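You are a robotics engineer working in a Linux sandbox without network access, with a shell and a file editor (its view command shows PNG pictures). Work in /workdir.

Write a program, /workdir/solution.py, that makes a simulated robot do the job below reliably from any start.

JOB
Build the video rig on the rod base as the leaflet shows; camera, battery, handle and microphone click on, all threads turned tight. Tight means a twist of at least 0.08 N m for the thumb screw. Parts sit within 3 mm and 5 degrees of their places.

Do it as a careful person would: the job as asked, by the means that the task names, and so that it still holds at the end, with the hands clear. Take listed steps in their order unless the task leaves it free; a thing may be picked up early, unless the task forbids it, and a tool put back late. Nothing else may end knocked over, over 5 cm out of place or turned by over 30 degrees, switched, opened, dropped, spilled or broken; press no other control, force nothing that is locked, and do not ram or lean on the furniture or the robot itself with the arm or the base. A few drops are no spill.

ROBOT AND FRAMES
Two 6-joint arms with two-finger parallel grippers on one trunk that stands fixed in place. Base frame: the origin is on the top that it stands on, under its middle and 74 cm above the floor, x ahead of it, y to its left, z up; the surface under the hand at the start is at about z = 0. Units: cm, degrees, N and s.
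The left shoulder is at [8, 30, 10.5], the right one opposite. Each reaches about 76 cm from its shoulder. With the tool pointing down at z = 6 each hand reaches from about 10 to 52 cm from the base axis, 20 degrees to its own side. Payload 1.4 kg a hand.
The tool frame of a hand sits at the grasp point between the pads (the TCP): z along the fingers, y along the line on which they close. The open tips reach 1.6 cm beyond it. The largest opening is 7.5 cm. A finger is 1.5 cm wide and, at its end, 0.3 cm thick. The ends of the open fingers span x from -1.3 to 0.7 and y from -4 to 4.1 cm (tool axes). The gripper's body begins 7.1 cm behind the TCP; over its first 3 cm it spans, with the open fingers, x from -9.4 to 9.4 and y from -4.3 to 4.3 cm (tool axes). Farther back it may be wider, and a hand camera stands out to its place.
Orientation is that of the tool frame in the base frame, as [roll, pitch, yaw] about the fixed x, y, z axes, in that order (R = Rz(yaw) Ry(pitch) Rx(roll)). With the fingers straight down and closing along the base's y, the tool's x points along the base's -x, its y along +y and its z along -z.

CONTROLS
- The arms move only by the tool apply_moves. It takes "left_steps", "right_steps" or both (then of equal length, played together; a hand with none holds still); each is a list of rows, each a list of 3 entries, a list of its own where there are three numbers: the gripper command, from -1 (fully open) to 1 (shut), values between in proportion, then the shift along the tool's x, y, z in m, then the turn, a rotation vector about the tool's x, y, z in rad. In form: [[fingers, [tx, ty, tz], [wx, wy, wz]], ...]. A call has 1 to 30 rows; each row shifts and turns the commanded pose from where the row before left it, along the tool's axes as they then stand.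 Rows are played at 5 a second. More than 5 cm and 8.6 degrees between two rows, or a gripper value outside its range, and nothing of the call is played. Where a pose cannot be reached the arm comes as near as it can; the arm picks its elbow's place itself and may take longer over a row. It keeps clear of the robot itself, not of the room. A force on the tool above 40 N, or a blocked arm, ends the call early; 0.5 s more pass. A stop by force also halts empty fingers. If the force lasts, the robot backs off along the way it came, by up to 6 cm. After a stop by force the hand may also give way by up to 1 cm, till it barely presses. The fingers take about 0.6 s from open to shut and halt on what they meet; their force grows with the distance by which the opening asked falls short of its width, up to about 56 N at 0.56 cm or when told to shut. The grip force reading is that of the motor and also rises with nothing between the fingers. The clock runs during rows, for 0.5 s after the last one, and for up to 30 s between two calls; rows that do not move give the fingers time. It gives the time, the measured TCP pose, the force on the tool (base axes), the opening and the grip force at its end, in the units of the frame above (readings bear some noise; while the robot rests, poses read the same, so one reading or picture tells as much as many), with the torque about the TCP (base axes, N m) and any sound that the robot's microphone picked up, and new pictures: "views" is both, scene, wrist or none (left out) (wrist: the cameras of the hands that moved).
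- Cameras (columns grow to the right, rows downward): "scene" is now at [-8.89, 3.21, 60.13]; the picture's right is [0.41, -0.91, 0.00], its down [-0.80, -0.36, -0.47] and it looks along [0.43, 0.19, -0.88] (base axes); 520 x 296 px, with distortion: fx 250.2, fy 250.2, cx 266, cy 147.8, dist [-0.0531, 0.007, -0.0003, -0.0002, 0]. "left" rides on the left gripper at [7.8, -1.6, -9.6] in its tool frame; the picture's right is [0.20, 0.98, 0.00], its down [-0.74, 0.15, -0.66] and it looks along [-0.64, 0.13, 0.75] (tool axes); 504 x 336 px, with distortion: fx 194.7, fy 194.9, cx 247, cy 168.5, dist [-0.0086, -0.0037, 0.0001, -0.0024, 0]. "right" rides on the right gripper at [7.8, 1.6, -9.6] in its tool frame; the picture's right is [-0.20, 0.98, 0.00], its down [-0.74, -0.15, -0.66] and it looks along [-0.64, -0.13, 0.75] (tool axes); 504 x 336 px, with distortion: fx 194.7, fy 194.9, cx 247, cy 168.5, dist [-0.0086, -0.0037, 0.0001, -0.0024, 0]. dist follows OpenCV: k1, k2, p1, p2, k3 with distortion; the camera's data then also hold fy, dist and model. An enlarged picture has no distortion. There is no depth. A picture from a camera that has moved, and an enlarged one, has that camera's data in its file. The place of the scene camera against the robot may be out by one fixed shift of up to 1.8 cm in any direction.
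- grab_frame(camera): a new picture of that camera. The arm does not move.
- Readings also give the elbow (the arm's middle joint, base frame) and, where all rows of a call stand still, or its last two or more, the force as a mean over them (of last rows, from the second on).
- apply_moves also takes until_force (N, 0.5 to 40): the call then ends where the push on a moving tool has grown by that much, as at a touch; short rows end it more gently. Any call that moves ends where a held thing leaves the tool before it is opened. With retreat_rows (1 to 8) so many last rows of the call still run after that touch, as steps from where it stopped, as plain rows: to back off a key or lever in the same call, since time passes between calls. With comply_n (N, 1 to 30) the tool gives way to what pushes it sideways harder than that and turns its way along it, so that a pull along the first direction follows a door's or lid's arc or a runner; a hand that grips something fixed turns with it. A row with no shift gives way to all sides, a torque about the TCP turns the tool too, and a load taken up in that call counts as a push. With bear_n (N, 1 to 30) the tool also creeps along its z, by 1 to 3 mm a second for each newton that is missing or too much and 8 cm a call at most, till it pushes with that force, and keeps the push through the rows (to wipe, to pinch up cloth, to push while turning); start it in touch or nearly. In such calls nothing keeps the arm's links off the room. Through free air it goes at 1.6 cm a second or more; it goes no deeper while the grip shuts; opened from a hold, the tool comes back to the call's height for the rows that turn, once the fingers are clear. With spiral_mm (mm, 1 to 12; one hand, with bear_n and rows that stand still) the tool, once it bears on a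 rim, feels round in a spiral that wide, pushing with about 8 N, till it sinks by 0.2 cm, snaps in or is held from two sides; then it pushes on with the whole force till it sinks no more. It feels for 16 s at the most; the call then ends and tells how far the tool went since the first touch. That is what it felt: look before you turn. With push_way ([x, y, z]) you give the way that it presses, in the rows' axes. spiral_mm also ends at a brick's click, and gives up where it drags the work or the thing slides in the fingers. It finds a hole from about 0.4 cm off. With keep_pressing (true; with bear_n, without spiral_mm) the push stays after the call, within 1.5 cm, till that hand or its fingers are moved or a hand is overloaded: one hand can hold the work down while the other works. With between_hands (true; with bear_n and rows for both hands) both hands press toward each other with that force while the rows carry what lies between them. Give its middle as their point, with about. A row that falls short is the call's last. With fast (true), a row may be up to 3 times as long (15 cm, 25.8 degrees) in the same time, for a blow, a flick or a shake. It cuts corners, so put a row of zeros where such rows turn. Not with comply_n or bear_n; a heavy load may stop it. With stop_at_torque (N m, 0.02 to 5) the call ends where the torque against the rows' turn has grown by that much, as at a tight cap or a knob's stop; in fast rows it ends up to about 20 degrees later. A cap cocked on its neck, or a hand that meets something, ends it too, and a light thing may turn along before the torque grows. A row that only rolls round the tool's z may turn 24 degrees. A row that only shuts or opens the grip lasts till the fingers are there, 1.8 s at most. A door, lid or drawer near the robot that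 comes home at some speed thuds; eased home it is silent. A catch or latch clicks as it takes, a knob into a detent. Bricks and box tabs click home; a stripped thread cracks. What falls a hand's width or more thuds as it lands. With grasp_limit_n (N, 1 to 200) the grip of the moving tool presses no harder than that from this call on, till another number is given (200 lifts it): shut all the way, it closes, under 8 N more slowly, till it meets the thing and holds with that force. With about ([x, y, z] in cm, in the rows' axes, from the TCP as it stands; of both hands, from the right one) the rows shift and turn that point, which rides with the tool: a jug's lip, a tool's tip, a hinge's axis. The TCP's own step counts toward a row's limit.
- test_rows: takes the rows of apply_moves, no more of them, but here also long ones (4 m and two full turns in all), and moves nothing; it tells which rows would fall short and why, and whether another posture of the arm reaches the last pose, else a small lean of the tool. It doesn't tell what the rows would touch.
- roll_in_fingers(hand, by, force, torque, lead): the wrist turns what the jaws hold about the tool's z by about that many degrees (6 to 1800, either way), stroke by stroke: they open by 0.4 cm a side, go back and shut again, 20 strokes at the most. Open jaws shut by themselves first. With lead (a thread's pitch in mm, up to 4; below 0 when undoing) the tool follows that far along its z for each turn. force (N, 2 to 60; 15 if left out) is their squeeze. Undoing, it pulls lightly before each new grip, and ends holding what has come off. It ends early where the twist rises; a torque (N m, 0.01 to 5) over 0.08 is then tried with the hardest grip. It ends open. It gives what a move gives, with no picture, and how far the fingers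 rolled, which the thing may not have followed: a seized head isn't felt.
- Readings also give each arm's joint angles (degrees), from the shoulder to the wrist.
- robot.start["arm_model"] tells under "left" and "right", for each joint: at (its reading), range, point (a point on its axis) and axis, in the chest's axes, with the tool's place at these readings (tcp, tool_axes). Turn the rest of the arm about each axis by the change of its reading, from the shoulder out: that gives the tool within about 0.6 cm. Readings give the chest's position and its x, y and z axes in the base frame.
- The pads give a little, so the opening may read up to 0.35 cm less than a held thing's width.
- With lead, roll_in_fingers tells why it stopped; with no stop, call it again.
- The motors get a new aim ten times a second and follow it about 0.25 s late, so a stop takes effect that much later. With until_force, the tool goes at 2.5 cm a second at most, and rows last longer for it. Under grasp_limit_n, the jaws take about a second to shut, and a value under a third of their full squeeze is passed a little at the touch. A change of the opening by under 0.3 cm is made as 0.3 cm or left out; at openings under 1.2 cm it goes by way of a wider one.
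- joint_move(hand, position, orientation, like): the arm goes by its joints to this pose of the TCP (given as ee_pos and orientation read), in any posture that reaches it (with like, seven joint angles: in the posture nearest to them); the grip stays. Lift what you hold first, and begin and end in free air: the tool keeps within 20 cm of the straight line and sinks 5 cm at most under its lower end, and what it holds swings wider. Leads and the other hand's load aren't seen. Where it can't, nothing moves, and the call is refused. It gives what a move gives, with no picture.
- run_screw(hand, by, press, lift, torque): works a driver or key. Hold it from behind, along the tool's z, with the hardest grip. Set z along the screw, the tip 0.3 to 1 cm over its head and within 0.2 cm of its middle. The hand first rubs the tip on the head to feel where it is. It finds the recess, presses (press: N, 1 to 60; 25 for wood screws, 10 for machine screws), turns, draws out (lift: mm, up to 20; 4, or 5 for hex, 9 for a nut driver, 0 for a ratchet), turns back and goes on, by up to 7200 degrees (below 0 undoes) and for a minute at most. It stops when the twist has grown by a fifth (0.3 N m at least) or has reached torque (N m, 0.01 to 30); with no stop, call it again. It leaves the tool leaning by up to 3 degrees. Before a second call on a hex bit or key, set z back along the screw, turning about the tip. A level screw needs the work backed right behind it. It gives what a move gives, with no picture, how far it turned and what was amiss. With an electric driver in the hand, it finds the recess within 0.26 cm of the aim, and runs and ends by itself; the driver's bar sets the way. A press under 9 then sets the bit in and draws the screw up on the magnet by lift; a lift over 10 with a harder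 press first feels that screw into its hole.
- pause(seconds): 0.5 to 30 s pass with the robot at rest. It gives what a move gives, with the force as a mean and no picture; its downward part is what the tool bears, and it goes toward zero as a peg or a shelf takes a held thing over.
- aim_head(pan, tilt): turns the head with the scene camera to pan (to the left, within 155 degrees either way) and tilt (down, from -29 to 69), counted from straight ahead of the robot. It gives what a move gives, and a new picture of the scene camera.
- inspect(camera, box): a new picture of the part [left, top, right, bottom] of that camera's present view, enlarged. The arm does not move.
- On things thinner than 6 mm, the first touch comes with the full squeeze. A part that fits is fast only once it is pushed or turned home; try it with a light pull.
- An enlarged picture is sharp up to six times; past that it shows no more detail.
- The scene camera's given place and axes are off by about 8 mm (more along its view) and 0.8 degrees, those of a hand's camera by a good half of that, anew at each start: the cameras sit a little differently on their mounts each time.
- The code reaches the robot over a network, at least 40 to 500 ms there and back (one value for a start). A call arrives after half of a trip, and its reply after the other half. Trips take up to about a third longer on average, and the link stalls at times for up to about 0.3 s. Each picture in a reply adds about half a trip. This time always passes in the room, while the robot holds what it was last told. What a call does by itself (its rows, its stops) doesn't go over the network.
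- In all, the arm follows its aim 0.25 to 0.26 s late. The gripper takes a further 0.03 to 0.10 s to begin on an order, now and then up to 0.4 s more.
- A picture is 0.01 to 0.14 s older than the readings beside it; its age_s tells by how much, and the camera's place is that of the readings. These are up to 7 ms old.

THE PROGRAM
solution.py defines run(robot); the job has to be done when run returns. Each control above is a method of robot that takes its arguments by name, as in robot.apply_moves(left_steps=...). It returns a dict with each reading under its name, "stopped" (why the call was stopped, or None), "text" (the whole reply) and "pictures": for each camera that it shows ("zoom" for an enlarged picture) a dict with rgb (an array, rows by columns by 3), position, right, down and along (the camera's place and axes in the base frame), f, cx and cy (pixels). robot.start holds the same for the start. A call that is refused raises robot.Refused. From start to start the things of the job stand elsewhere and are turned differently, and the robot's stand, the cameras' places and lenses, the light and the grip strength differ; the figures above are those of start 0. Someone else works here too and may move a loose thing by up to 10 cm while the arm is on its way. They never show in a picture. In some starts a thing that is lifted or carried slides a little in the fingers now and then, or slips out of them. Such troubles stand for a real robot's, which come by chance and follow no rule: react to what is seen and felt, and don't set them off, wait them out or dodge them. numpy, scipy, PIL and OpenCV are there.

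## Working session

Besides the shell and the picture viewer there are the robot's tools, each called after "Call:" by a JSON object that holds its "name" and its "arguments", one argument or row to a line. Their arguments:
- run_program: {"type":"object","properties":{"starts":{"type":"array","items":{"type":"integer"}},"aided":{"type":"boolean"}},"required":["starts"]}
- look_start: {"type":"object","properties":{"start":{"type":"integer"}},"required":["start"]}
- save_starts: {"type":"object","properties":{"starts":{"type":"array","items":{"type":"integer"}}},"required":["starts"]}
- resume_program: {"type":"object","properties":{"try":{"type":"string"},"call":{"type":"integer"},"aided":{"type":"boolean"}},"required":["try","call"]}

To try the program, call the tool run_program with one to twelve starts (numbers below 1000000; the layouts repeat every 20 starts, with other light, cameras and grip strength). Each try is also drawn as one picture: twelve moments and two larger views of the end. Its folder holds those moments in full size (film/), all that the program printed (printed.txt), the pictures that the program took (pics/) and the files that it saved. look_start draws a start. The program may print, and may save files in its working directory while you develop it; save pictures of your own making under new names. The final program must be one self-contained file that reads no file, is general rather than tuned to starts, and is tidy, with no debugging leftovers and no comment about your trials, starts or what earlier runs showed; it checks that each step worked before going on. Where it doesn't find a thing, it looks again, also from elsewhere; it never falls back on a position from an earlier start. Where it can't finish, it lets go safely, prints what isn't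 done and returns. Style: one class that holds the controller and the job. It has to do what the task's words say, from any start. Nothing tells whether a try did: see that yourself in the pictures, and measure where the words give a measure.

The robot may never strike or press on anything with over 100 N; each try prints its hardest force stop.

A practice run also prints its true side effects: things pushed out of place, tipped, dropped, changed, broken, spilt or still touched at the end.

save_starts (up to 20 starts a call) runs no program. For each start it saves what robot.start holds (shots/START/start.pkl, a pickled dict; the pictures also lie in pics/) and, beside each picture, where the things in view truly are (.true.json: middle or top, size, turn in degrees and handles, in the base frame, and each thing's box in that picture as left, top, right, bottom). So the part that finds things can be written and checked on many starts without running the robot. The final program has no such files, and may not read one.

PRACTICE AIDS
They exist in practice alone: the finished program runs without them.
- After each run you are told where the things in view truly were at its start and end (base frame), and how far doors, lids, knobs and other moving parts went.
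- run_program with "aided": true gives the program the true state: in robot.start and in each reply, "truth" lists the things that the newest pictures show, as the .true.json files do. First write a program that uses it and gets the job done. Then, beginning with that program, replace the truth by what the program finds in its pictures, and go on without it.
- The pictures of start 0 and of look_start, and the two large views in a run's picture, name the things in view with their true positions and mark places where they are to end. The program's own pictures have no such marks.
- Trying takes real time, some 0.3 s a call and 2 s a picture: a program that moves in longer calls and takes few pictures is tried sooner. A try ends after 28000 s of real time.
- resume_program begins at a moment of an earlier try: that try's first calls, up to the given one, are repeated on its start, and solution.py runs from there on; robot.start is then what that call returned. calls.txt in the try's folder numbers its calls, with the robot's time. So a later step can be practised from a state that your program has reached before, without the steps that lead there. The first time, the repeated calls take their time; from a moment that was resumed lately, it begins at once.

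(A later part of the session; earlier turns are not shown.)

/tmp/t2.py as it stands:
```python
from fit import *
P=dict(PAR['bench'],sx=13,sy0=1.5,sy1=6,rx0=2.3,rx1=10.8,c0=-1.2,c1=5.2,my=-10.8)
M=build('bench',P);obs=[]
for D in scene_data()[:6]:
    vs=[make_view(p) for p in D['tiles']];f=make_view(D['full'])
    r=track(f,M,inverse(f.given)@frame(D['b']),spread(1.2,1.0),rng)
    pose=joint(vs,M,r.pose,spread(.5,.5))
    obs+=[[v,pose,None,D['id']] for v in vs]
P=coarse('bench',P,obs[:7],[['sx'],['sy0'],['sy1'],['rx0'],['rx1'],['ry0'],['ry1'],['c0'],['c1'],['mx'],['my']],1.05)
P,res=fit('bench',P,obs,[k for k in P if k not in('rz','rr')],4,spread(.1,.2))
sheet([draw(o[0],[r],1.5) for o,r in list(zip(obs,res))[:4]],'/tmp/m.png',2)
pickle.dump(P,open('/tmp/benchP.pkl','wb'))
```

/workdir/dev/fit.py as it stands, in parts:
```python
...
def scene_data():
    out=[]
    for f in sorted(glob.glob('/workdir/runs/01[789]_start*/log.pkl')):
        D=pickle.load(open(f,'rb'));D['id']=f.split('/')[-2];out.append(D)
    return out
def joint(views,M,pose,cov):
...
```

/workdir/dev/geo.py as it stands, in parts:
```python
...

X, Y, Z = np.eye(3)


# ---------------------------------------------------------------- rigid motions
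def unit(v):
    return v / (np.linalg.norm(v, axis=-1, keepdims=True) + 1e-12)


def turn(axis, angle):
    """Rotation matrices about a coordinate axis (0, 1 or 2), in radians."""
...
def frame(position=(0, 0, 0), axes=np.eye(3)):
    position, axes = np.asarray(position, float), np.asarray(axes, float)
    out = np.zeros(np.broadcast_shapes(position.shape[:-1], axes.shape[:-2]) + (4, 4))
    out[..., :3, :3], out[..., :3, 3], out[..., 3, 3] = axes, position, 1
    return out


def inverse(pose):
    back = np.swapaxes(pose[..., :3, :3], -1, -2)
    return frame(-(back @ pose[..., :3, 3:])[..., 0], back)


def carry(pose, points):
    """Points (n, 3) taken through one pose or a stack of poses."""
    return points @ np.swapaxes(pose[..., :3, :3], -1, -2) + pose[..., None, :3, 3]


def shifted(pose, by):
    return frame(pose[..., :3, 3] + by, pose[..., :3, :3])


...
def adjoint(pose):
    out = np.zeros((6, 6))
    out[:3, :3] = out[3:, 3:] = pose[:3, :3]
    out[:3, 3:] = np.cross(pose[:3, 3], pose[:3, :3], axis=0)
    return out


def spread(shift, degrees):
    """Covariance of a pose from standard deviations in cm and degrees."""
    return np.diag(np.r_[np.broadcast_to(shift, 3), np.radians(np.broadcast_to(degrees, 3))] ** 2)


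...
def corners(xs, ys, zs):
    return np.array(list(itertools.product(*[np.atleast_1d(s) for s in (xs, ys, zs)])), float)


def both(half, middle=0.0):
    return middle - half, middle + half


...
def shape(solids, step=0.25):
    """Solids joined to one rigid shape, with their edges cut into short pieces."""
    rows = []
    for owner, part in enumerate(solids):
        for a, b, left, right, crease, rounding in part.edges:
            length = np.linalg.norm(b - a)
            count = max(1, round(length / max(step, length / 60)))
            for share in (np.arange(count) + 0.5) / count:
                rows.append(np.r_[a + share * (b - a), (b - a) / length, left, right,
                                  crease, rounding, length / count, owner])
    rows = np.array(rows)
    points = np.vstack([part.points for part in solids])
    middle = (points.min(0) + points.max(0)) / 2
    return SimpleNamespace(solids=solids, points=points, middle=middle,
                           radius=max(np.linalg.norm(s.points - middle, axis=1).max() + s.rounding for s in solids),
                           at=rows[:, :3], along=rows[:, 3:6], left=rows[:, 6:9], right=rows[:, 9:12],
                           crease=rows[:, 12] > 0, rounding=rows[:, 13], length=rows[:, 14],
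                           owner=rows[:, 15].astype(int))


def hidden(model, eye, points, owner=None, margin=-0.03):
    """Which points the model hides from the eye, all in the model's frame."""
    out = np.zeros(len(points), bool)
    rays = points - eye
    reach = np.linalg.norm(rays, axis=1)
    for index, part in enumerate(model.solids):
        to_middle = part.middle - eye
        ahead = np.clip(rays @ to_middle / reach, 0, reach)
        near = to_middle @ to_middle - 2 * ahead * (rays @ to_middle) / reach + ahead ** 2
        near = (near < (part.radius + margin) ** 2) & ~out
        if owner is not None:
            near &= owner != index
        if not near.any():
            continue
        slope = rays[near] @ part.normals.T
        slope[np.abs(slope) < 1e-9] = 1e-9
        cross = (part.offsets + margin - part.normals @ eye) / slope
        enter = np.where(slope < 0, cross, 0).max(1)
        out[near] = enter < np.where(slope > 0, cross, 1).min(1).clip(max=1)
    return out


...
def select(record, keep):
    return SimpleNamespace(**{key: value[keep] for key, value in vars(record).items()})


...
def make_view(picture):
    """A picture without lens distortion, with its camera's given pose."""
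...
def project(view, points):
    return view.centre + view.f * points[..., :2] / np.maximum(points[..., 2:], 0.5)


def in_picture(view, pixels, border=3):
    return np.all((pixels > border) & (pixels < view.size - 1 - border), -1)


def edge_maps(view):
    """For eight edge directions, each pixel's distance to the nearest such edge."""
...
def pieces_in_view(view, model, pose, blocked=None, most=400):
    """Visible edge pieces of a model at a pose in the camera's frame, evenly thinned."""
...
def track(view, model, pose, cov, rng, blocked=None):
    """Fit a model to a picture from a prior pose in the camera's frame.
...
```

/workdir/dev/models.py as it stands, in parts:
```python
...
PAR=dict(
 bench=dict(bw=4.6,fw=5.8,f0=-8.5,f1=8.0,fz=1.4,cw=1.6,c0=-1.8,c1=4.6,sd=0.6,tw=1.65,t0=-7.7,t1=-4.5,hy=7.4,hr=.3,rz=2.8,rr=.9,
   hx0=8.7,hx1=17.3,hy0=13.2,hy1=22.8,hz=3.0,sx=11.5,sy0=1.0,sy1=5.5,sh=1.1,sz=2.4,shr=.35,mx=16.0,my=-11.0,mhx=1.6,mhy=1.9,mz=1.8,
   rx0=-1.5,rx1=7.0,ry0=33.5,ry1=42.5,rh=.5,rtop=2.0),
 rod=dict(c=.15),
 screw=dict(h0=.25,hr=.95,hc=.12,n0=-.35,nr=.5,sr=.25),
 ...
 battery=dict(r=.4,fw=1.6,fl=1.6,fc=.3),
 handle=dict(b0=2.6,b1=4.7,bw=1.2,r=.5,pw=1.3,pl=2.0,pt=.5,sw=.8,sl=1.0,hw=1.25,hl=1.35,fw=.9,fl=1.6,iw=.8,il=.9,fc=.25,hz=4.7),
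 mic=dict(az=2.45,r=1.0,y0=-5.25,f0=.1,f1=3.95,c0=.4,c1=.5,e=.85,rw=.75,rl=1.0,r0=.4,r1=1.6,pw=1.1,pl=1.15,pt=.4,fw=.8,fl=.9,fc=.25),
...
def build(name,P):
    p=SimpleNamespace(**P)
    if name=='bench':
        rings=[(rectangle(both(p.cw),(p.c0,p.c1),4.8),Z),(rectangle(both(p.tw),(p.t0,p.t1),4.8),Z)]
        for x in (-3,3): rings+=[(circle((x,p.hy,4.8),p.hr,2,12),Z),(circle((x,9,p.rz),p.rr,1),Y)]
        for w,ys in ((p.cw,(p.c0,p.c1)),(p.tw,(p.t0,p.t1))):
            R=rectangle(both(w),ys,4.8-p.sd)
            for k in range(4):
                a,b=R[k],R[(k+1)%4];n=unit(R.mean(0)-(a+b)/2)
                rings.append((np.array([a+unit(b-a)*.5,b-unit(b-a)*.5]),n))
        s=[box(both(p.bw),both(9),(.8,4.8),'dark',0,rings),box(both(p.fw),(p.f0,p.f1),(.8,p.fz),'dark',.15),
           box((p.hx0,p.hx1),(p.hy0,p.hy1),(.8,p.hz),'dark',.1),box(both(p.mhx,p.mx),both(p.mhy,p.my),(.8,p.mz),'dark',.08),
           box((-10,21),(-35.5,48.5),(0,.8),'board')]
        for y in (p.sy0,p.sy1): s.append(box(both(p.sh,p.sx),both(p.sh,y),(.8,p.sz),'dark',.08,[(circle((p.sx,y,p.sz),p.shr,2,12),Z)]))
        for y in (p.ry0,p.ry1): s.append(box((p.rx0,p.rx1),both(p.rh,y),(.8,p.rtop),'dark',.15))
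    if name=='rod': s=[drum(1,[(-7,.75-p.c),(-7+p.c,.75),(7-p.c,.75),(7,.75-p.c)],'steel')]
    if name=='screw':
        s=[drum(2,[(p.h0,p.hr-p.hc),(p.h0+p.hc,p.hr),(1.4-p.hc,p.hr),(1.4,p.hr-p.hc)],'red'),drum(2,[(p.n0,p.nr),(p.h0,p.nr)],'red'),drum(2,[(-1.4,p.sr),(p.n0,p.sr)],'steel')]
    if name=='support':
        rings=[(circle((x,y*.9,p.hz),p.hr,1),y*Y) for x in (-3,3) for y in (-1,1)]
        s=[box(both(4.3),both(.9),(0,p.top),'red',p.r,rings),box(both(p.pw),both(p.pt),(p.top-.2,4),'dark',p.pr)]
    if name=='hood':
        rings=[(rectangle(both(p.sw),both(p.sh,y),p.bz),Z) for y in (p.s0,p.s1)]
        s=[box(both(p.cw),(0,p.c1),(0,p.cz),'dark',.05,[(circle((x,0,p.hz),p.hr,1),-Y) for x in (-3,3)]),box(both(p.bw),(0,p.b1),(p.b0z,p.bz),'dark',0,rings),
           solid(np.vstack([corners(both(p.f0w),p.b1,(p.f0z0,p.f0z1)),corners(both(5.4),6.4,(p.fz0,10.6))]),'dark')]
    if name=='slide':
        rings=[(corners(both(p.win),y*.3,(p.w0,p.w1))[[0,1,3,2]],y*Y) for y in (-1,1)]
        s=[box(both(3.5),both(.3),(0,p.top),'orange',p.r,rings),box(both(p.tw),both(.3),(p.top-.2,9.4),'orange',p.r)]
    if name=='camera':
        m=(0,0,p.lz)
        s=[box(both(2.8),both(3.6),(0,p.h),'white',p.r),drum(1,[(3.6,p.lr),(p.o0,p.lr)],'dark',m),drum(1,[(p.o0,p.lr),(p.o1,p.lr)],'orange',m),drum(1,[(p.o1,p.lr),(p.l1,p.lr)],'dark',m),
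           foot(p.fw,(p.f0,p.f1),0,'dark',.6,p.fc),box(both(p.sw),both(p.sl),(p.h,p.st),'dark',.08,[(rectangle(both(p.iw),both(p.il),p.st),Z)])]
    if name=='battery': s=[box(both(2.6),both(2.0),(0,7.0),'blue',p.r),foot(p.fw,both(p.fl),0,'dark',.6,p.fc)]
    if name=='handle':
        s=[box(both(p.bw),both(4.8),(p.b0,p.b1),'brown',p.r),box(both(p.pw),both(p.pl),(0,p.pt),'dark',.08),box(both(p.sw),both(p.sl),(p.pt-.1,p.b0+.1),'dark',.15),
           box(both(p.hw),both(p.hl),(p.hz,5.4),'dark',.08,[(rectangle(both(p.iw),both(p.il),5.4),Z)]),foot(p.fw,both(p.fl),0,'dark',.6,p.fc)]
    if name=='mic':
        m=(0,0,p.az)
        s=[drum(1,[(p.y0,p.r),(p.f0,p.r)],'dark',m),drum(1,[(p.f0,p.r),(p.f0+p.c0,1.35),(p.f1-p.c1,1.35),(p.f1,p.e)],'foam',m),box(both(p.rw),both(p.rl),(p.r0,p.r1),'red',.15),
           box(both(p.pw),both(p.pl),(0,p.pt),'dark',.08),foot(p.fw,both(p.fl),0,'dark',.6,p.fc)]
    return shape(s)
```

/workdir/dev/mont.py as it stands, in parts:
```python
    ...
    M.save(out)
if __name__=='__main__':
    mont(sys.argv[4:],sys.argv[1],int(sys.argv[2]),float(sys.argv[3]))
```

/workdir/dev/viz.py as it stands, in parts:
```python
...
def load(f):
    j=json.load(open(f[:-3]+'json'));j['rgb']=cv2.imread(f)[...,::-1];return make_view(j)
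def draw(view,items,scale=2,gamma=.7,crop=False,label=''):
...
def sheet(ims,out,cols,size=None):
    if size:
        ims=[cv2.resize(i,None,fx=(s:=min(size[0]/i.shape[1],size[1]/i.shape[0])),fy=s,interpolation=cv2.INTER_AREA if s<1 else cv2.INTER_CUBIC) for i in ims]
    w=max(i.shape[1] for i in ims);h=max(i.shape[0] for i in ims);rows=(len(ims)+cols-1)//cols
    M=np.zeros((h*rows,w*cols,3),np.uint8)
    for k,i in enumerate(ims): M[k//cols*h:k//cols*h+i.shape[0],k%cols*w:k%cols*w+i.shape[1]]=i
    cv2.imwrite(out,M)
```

View /tmp/m.png

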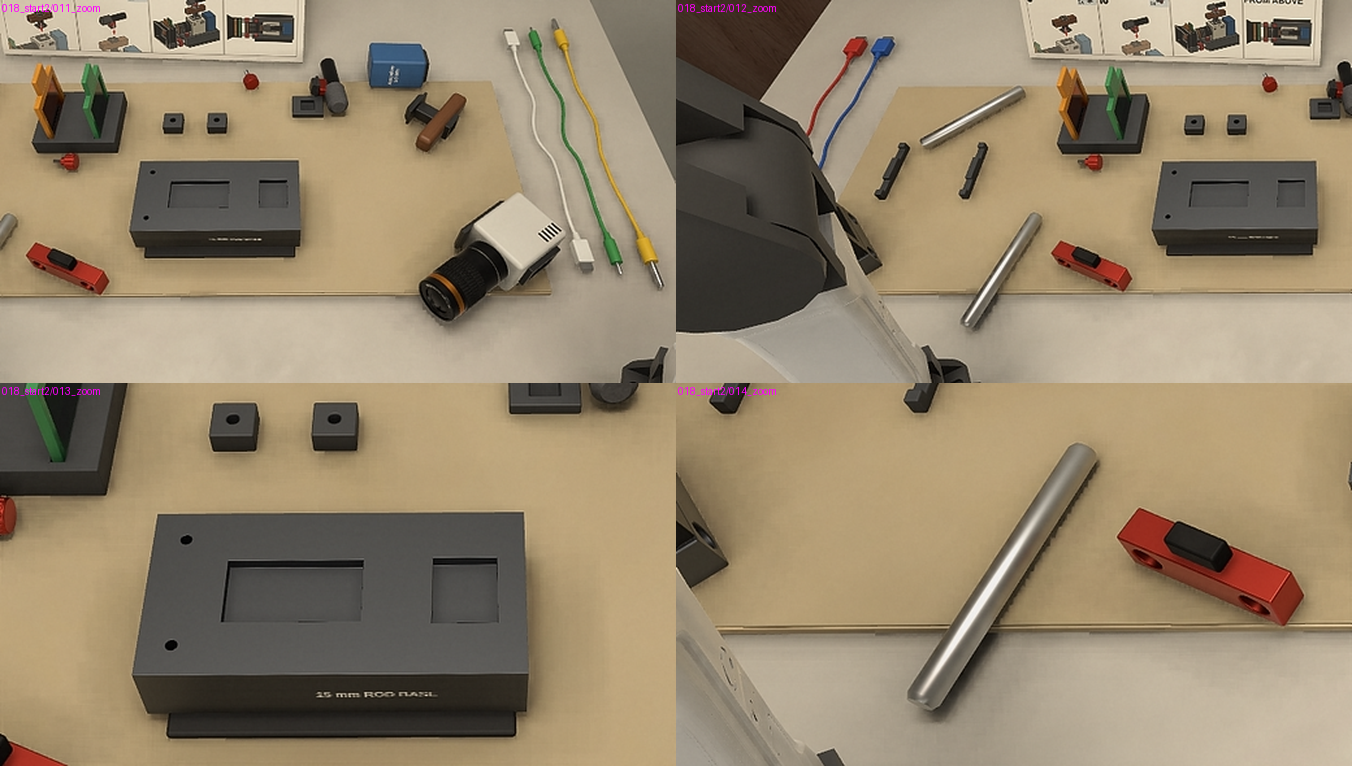

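```bash
cd /workdir/dev; python3 - <<'E'
s=open('models.py').read()
s=s.replace("rx0=-1.5,rx1=7.0,","bt=4.8,bl=9.0,bx0=-10,bx1=21,by0=-35.5,by1=48.5,rx0=-1.5,rx1=7.0,")
a=s.index("    if name=='bench'");b=s.index("    if name=='rod'")
t=s[a:b].replace('4.8','p.bt').replace('both(9)','both(p.bl)').replace('(x,9,p.rz)','(x,p.bl,p.rz)').replace('(-10,21),(-35.5,48.5)','(p.bx0,p.bx1),(p.by0,p.by1)')
open('models.py','w').write(s[:a]+t+s[b:])
E
cp /tmp/t2.py t2.py; time python3 t2.py
```

```text
['sx'] [13.0]
['sy0'] [1.05]
['sy1'] [6.45]
['rx0'] [2.6]
['rx1'] [9.75]
['ry0'] [33.05]
['ry1'] [43.1]
['c0'] [-1.2]
['c1'] [5.2]
['mx'] [16.0]
['my'] [-10.35]
bench bw=4.59 fw=5.71(±0.03) f0=-8.50(±0.04) f1=8.03(±0.04) fz=1.14(±0.03) cw=1.74 c0=-1.26(±0.02) c1=5.24(±0.02) sd=0.52(±0.02) tw=1.83 t0=-7.65(±0.02) t1=-4.51(±0.02) hy=7.39(±0.03) hr=0.26(±0.02) hx0=8.87(±0.03) hx1=17.26(±0.06) hy0=13.04(±0.03) hy1=23.02(±0.05) hz=2.94(±0.03) sx=13.08(±0.04) sy0=1.02(±0.02) sy1=6.53(±0.02) sh=1.20 sz=2.12(±0.03) shr=0.34(±0.02) mx=16.06(±0.06) my=-10.46(±0.03) mhx=1.59(±0.03) mhy=2.01(±0.02) mz=1.56(±0.04) bt=4.88(±0.05) bl=8.99(±0.02) bx0=-9.97(±0.04) bx1=20.91(±0.06) by0=-35.38(±0.08) by1=48.46(±0.09) rx0=2.82(±0.07) rx1=10.05(±0.08) ry0=33.03(±0.06) ry1=43.06(±0.08) rh=0.40(±0.02) rtop=1.91(±0.05) | share 0.96
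real	0m20.274s
user	0m20.170s
sys	0m0.268s
```

```bash
cd /workdir/dev; python3 - <<'E'
s=open('models.py').read()
a=s.index(" bench=dict(");b=s.index(" rod=dict")
s=s[:a]+""" bench=dict(bw=4.6,fw=5.7,f0=-8.5,f1=8.0,fz=1.2,cw=1.74,c0=-1.25,c1=5.25,sd=0.55,tw=1.83,t0=-7.65,t1=-4.55,hy=7.4,hr=.27,rz=2.8,rr=.9,
   hx0=8.85,hx1=17.15,hy0=13.0,hy1=23.0,hz=2.9,sx=13,sy0=1.0,sy1=6.5,sh=1.2,sz=2.1,shr=.34,mx=16.0,my=-10.5,mhx=1.6,mhy=2.0,mz=1.55,
   bt=4.8,bl=9.0,bx0=-10,bx1=21,by0=-35.5,by1=48.5,rx0=2.8,rx1=10.1,ry0=33,ry1=43,rh=.4,rtop=1.9),
"""+s[b:]
s+='''
RESTS=dict(rod=[-Z],screw=[X,unit(X-.42*Z),Z],support=[-Z],hood=[-Z],slide=[-Z],camera=[X,-X],battery=[X,Y,-Z],handle=[X,-Z],mic=[X,-X,-Z])
KIND={'rig rod':'rod','thumb screw':'screw','lens support':'support','matte box hood':'hood','orange filter slide':'slide','green filter slide':'slide','box camera':'camera','block battery':'battery','top handle':'handle','rig microphone':'mic'}
'''
open('models.py','w').write(s)
E
cat > boot.py <<'E'
from fit import *
def boot(view,cam,M,rests,c):
    maps=edge_maps(view);out=[]
    g=np.arange(-.9,1,.3);spots=corners(g,g,0)
    for down in rests:
        R0=Rotation.align_vectors([-Z],[down])[0].as_matrix()
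        for yaw in np.radians(np.arange(0,360,10)):
            R=turn(2,yaw)@R0;P=frame(c-R@M.middle,R)
            pc=pieces_in_view(view,M,cam@P,None,80)
            if len(pc.at)<12: continue
            kind=np.round(np.arctan2(pc.normal[:,1],pc.normal[:,0])*8/np.pi).astype(int)%8
            px=project(view,carry(cam@shifted(P,spots),pc.at))
            col,row=np.moveaxis(np.clip(px+.5,0,view.size-1).astype(int),-1,0)
            s=np.mean(1/(1+(maps[kind,row,col]/5)**2),1);k=s.argmax()
            out.append((s[k],shifted(P,spots[k])))
    out.sort(key=lambda a:-a[0]);res=[]
    for s,P in out[:8]:
        A=adjoint(frame(M.middle,P[:3,:3].T))
        r=track(view,M,cam@P,A@spread([.3,.3,.15],[6,6,6])@A.T,rng)
        if r: res.append(r)
    return max(res,key=lambda r:r.share)
if __name__=='__main__':
    B=build('bench',PAR['bench']);MS={k:build(k,PAR[k]) for k in PAR};db=[]
    for D in scene_data():
        vs=[make_view(p) for p in D['tiles']];f=make_view(D['full'])
        r=track(f,B,inverse(f.given)@frame(D['b']),spread(1.2,1.0),rng)
        cam=joint(vs,B,r.pose,spread(.5,.5))
        for l in D['log']:
            k=KIND[l['t']['name']];v=make_view(l['zoom'])
            r=boot(v,cam,MS[k],RESTS[k],np.array(l['t']['centre'])-D['b'])
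            db.append(dict(id=D['id'],kind=k,pic=l['zoom'],cam=cam,pose=inverse(cam)@r.pose,share=r.share,t=l['t'],b=D['b']))
    pickle.dump(db,open('/workdir/dev/db.pkl','wb'))
    for k in MS: print(k,[round(d['share'],2) for d in db if d['kind']==k])
E
time python3 boot.py; cat > t3.py <<'E'
from fit import *
db=pickle.load(open('db.pkl','rb'));MS={k:build(k,PAR[k]) for k in PAR}
ims=[]
for i in sys.argv[1:]:
  for d in db:
    if d['id'].endswith('start'+i) and d['kind']!='rod': ims.append(draw(make_view(d['pic']),[(MS[d['kind']],d['cam']@d['pose'])],2,crop=True,label=f"{i} {d['share']:.2f}"))
sheet(ims,'/tmp/m.png',6,(280,260))
E
python3 t3.py 1 5 9
```

```text
bench []
rod [0.97, 0.96, 1.01, 1.02, 0.96, 0.93, 0.99, 0.99, 0.99, 0.97, 0.95, 0.99, 1.01, 0.98, 0.99, 0.96, 0.95, 0.94]
screw [0.82, 0.9, 0.91, 0.97, 0.84, 0.93, 0.84, 0.9, 0.95, 0.94, 0.97, 0.91, 0.88, 0.91, 0.87, 0.94, 0.95, 0.88]
support [0.6, 0.96, 0.95, 0.93, 0.74, 0.93, 0.9, 0.99, 0.86]
hood [0.78, 0.41, 0.83, 0.89, 0.86, 0.9, 0.89, 0.96, 0.96]
slide [0.79, 0.81, 0.8, 0.83, 0.82, 0.78, 0.85, 0.9, 0.85]
camera [0.85, 0.88, 0.86, 0.82, 0.78, 0.78, 0.79, 0.89, 0.93]
battery [0.93, 0.94, 0.86, 1.01, 0.95, 0.94, 0.87, 1.04, 0.92]
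handle [0.74, 0.8, 0.84, 0.78, 0.78, 0.86, 0.88, 0.83, 0.8]
mic [0.9, 0.89, 0.98, 0.92, 0.95, 0.91, 0.86, 0.94, 0.95]
real	0m32.845s
user	0m32.829s
sys	0m0.264s
```

View /tmp/m.png

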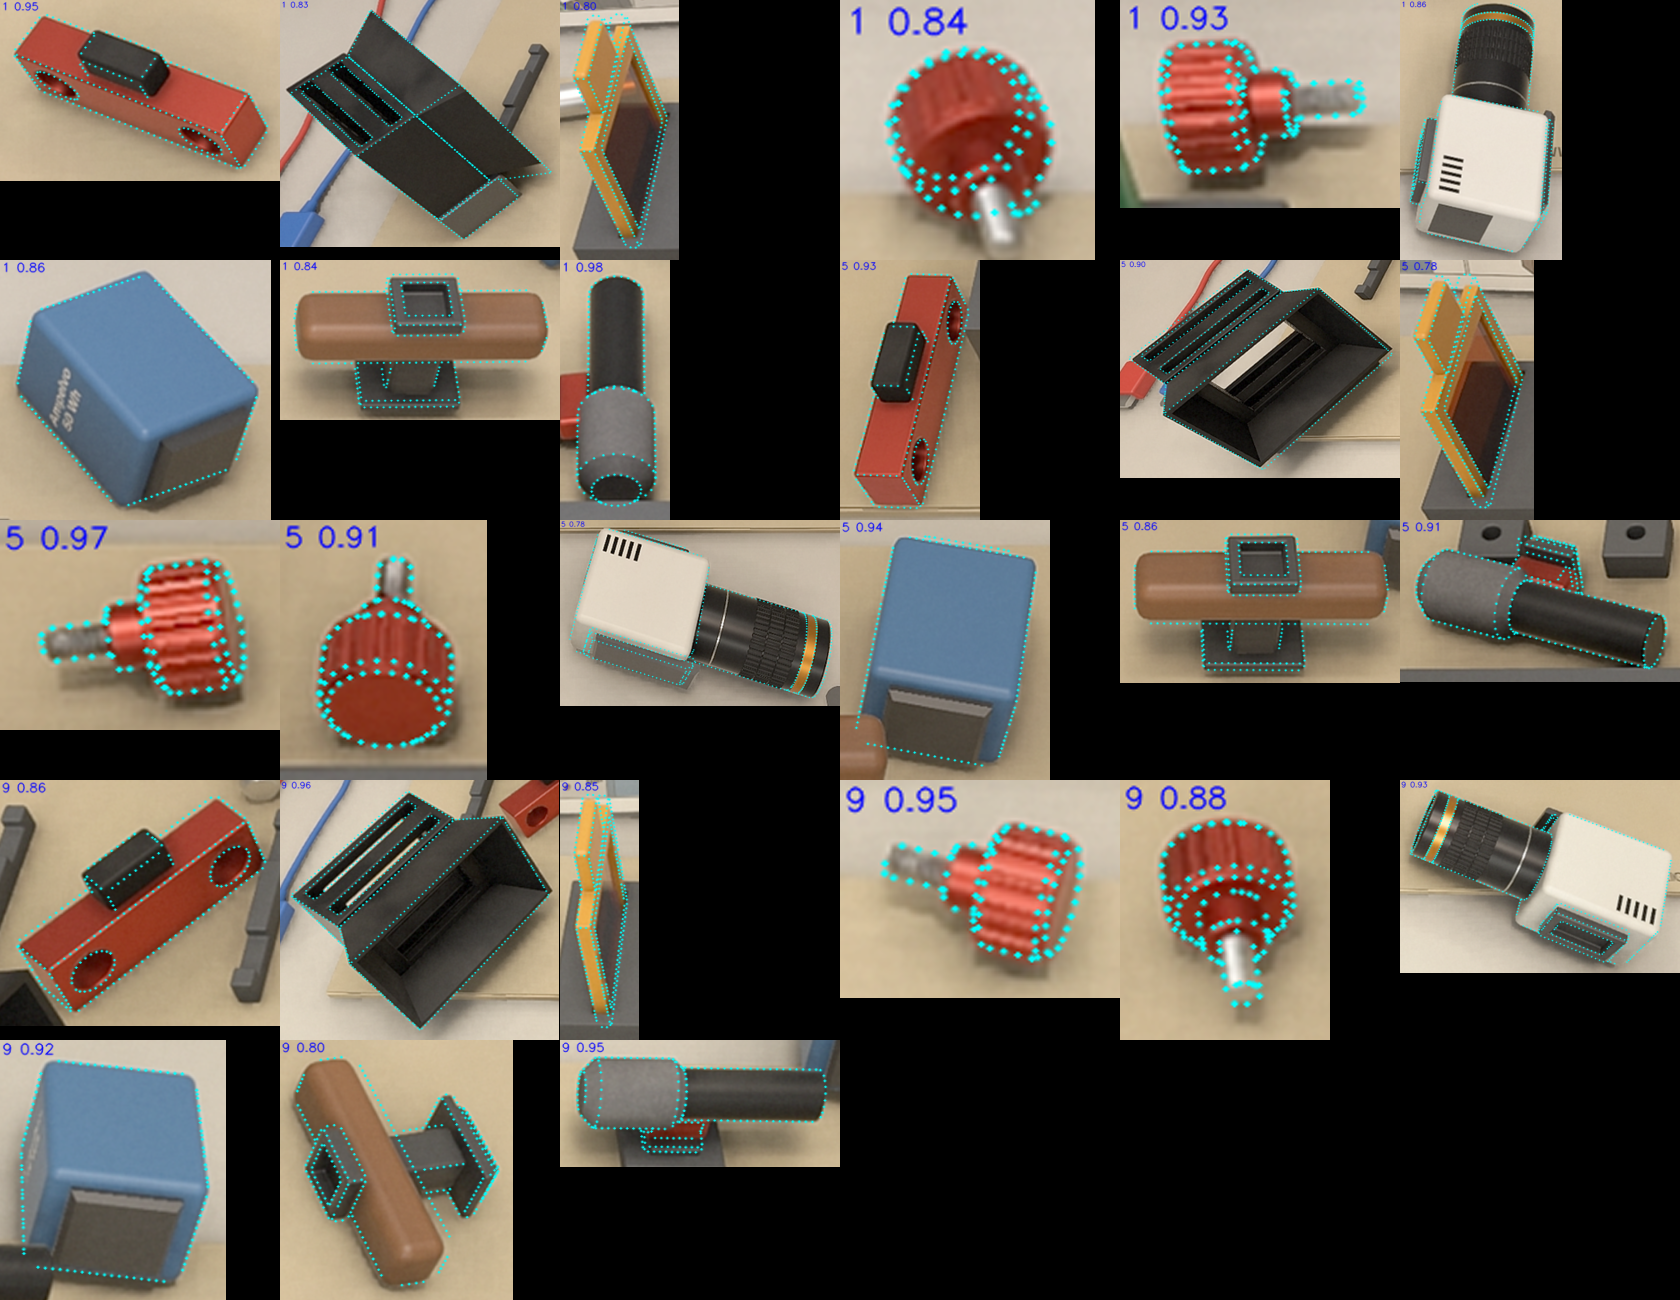

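```bash
cd /workdir/dev; python3 - <<'E'
s=open('geo.py').read()
s=s.replace('''def hidden(model''','''def skin(solids, count=500):
    """Points spread over the surface of solids, with their normals and colours."""
    faces = np.vstack([part.faces + part.rounding * part.face_normals[:, None] for part in solids])
    normals = np.vstack([part.face_normals for part in solids])
    owner = np.concatenate([np.full(len(part.faces), k) for k, part in enumerate(solids)])
    area = np.linalg.norm(np.cross(faces[:, 1] - faces[:, 0], faces[:, 2] - faces[:, 0]), axis=1)
    weight = np.cumsum(area / np.sqrt(np.bincount(owner, area))[owner])
    face = np.searchsorted(weight, (np.arange(count) + 0.5) / count * weight[-1])
    mix = np.random.default_rng(0).dirichlet(np.ones(3), count)
    return SimpleNamespace(at=np.einsum("ij,ijk->ik", mix, faces[face]), normal=normals[face], owner=owner[face],
                           colour=np.array([COLOURS.index(part.colour) for part in solids])[owner[face]])


def facing(model, eye):
    """The surface points of a model that show well from the eye."""
    spots = select(model.skin, np.sum(unit(eye - model.skin.at) * model.skin.normal, 1) > 0.35)
    return select(spots, ~hidden(model, eye, spots.at, spots.owner, 0.0))


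def hidden(model''')
s=s.replace("return SimpleNamespace(solids=solids, points=points, middle=middle,","return SimpleNamespace(solids=solids, points=points, middle=middle, skin=skin(solids),")
s=s.replace("X, Y, Z = np.eye(3)\n",'X, Y, Z = np.eye(3)\nCOLOURS = ["board", "dark", "black", "foam", "steel", "white", "red", "orange", "green", "blue", "brown"]\n')
open('geo.py','w').write(s)
s=open('models.py').read()
a=s.index("    if name=='hood'");b=s.index("    if name=='slide'")
s=s[:a]+s[a:b].replace("(0,p.b1),(p.b0z,p.bz),'dark'","(0,p.b1),(p.b0z,p.bz),'black'").replace("10.6))]),'dark')","10.6))]),'black')")+s[b:]
s=s.replace("(p.o0,p.lr)],'dark'","(p.o0,p.lr)],'black'").replace("(p.l1,p.lr)],'dark'","(p.l1,p.lr)],'black'").replace("(p.f0,p.r)],'dark'","(p.f0,p.r)],'black'").replace("(p.top-.2,4),'dark'","(p.top-.2,4),'black'")
s=s.replace("b0=2.6,b1=4.7,bw=1.2","b0=3.0,b1=4.6,bw=1.2").replace("hz=4.7)","hz=4.6)")
open('models.py','w').write(s)
E
cat > t4.py <<'E'
from fit import *
db=pickle.load(open('db.pkl','rb'));MS={k:build(k,PAR[k]) for k in PAR}
board={}
def samp(v,M,P):
    s=facing(M,inverse(P)[:3,3]);px=project(v,carry(P,s.at));k=in_picture(v,px)
    c,r=(px[k]+.5).astype(int).T
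    return v.image[r,c],s.colour[k]
S={}
for D in scene_data():
    v=make_view(D['tiles'][0]);cam=[d for d in db if d['id']==D['id']][0]['cam']
    c,k=samp(v,MS['bench'],cam);board[D['id']]=b=np.median(c[k==0],0)
    px=project(v,carry(cam,corners(np.arange(-18,-11),np.arange(-15,10,2),0)));px=px[in_picture(v,px)].astype(int)
    print(D['id'],b,'table',np.median(v.image[px[:,1],px[:,0]],0),'base',np.median(c[k==1],0))
for d in db:
    if d['share']<.75: continue
    c,k=samp(make_view(d['pic']),MS[d['kind']],d['cam']@d['pose'])
    for i in set(k): S.setdefault((COLOURS[i],d['kind']),[]).append(c[k==i]/board[d['id']]*[.8,.68,.48])
for k,v in sorted(S.items()):
    c=np.log(np.vstack(v)+.04);f=np.c_[c.mean(1),c[:,0]-c[:,1],c[:,2]-c[:,1]]
    print(k,*[np.percentile(x,[10,50,90]).round(2) for x in f.T])
c=np.log(np.array([.8,.68,.48])+.04);print(c.mean(),c[0]-c[1],c[2]-c[1])
E
python3 t4.py
```

```text
017_start0 [171. 143. 102.] table [nan nan nan] base [64. 58. 49.]
018_start2 [177. 154. 114.] table [201. 188. 166.] base [69. 65. 58.]
019_start1 [187. 162. 125.] table [214. 199. 181.] base [72. 70. 65.]
019_start3 [162.  137.5  98.5] table [187. 170. 149.] base [61. 57. 51.]
019_start4 [194. 172. 142.] table [220. 209. 198.] base [79. 79. 79.]
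019_start5 [162. 138. 101.] table [185. 169. 147.] base [61. 58. 52.]
019_start6 [197. 171. 134.] table [224. 209. 190.] base [79.  76.  71.5]
019_start8 [142. 117.  87.] table [168. 151. 134.] base [52. 48. 45.]
019_start9 [189. 163. 121.] table [214. 200. 175.] base [73. 70. 64.]
('black', 'camera') [-2.33 -1.98 -1.41] [0.05 0.09 0.17] [-0.25 -0.14 -0.09]
('black', 'hood') [-2.81 -1.96 -1.35] [0.03 0.09 0.15] [-0.25 -0.14 -0.08]
('black', 'mic') [-2.13 -1.82 -1.47] [0.04 0.08 0.16] [-0.28 -0.13 -0.09]
('black', 'support') [-2.45 -1.78 -1.58] [0.07 0.1  0.8 ] [-0.26 -0.15 -0.11]
('blue', 'battery') [-1.49 -0.84 -0.76] [-0.37 -0.33  0.1 ] [-0.19  0.2   0.25]
('brown', 'handle') [-1.51 -1.09 -0.95] [0.37 0.43 0.46] [-0.53 -0.45 -0.4 ]
('dark', 'battery') [-1.83 -1.56 -1.14] [0.07 0.08 0.14] [-0.23 -0.15 -0.08]
('dark', 'camera') [-1.77 -1.34 -0.8 ] [0.06 0.08 0.15] [-0.3  -0.15 -0.1 ]
('dark', 'handle') [-2.06 -1.56 -1.21] [0.05 0.1  0.19] [-0.3  -0.17 -0.09]
('dark', 'hood') [-1.55 -1.37 -1.21] [0.05 0.12 0.14] [-0.27 -0.23 -0.09]
('dark', 'mic') [-1.97 -1.41 -1.08] [0.06 0.15 0.22] [-0.35 -0.26 -0.08]
('foam', 'mic') [-1.61 -0.99 -0.85] [0.06 0.07 0.11] [-0.16 -0.11 -0.07]
('orange', 'camera') [-1.8  -1.18 -0.58] [0.34 0.51 0.57] [-1.16 -0.85 -0.5 ]
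('orange', 'slide') [-1.15 -0.87 -0.54] [0.37 0.46 0.52] [-1.18 -1.02 -0.52]
('red', 'mic') [-1.87 -1.41 -1.01] [0.81 1.12 1.18] [-0.45 -0.3  -0.23]
('red', 'screw') [-1.98 -1.47 -0.92] [0.8  1.11 1.39] [-0.56 -0.37 -0.25]
('red', 'support') [-1.72 -1.35 -1.03] [0.93 1.13 1.23] [-0.57 -0.38 -0.28]
('steel', 'rod') [-0.89 -0.65 -0.16] [0.04 0.09 0.15] [-0.3  -0.17 -0.11]
('steel', 'screw') [-1.27 -0.83 -0.42] [0.06 0.14 0.5 ] [-0.33 -0.21 -0.12]
('white', 'camera') [-0.77 -0.09 -0.02] [0.06 0.07 0.09] [-0.19 -0.16 -0.13]
-0.3855946405078258 0.15415067982725827 -0.325422400434628
numpy/_core/fromnumeric.py:3860: RuntimeWarning: Mean of empty slice.
  return _methods._mean(a, axis=axis, dtype=dtype,
numpy/_core/_methods.py:136: RuntimeWarning: invalid value encountered in divide
  ret = um.true_divide(
```

```bash
cd /workdir/dev; cat > t5.py <<'E'
from fit import *
db=pickle.load(open('db.pkl','rb'));MS={k:build(k,PAR[k]) for k in PAR}
def rect(v,P,o,u,w,ru,rw,s=30):
    a,b=np.meshgrid(np.arange(*ru,1/s),np.arange(*rw,1/s)[::-1]);p=np.array(o)+a[...,None]*u+b[...,None]*w
    px=project(v,carry(P,p.reshape(-1,3))).reshape(a.shape+(2,)).astype(np.float32)
    im=np.uint8(255*(cv2.remap(v.image,px,None,cv2.INTER_CUBIC).clip(0,255)/255)**.6)[...,::-1].copy()
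    for k in range(int(np.ceil(ru[0])),int(ru[1])+1): x=int((k-ru[0])*s);cv2.line(im,(x,0),(x,8),(255,0,0));cv2.putText(im,str(k),(x-4,19),0,.35,(255,0,0))
    for k in range(int(np.ceil(rw[0])),int(rw[1])+1): y=int((rw[1]-k)*s);cv2.line(im,(0,y),(8,y),(255,0,0));cv2.putText(im,str(k),(9,y+4),0,.35,(255,0,0))
    return im
if __name__=='__main__':
  ims=[]
  for d in db:
    if d['kind']=='camera':
        P=d['cam']@d['pose'];sx=np.sign(inverse(P)[0,3])
        ims.append(rect(make_view(d['pic']),P,(2.8*sx,0,0),Y,Z,(-5,13),(-2,8.5)));print(d['id'],sx,d['t']['yaw'],d['t']['tilt'],d['t']['centre'],(carry(d['pose'],MS['camera'].middle[None])[0]+d['b']).round(2))
  sheet(ims,'/tmp/m.png',3)
E
python3 t5.py
```

```text
017_start0 1.0 138.0 90 [12.5, -15.3, 3.1] [ 12.71 -15.45   3.15]
018_start2 1.0 -54.0 90 [22.3, -21.2, 3.6] [ 22.16 -20.95   3.5 ]
019_start1 1.0 165.0 90 [22.2, -15.5, 3.6] [ 22.5  -15.48   3.75]
019_start3 1.0 103.0 90 [21.6, -31.7, 3.6] [ 21.77 -32.     3.73]
019_start4 -1.0 15.0 90 [22.2, -22.0, 3.6] [ 21.98 -22.04   3.53]
019_start5 1.0 71.0 90 [12.7, -12.1, 2.8] [ 12.64 -12.25   3.02]
019_start6 1.0 -22.0 90 [22.3, -32.9, 3.6] [ 22.05 -32.93   3.51]
019_start8 1.0 -177.0 90 [22.8, -30.1, 3.6] [ 23.13 -29.98   3.69]
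019_start9 1.0 -116.0 90 [20.6, -28.3, 3.6] [ 20.71 -28.01   3.56]
```

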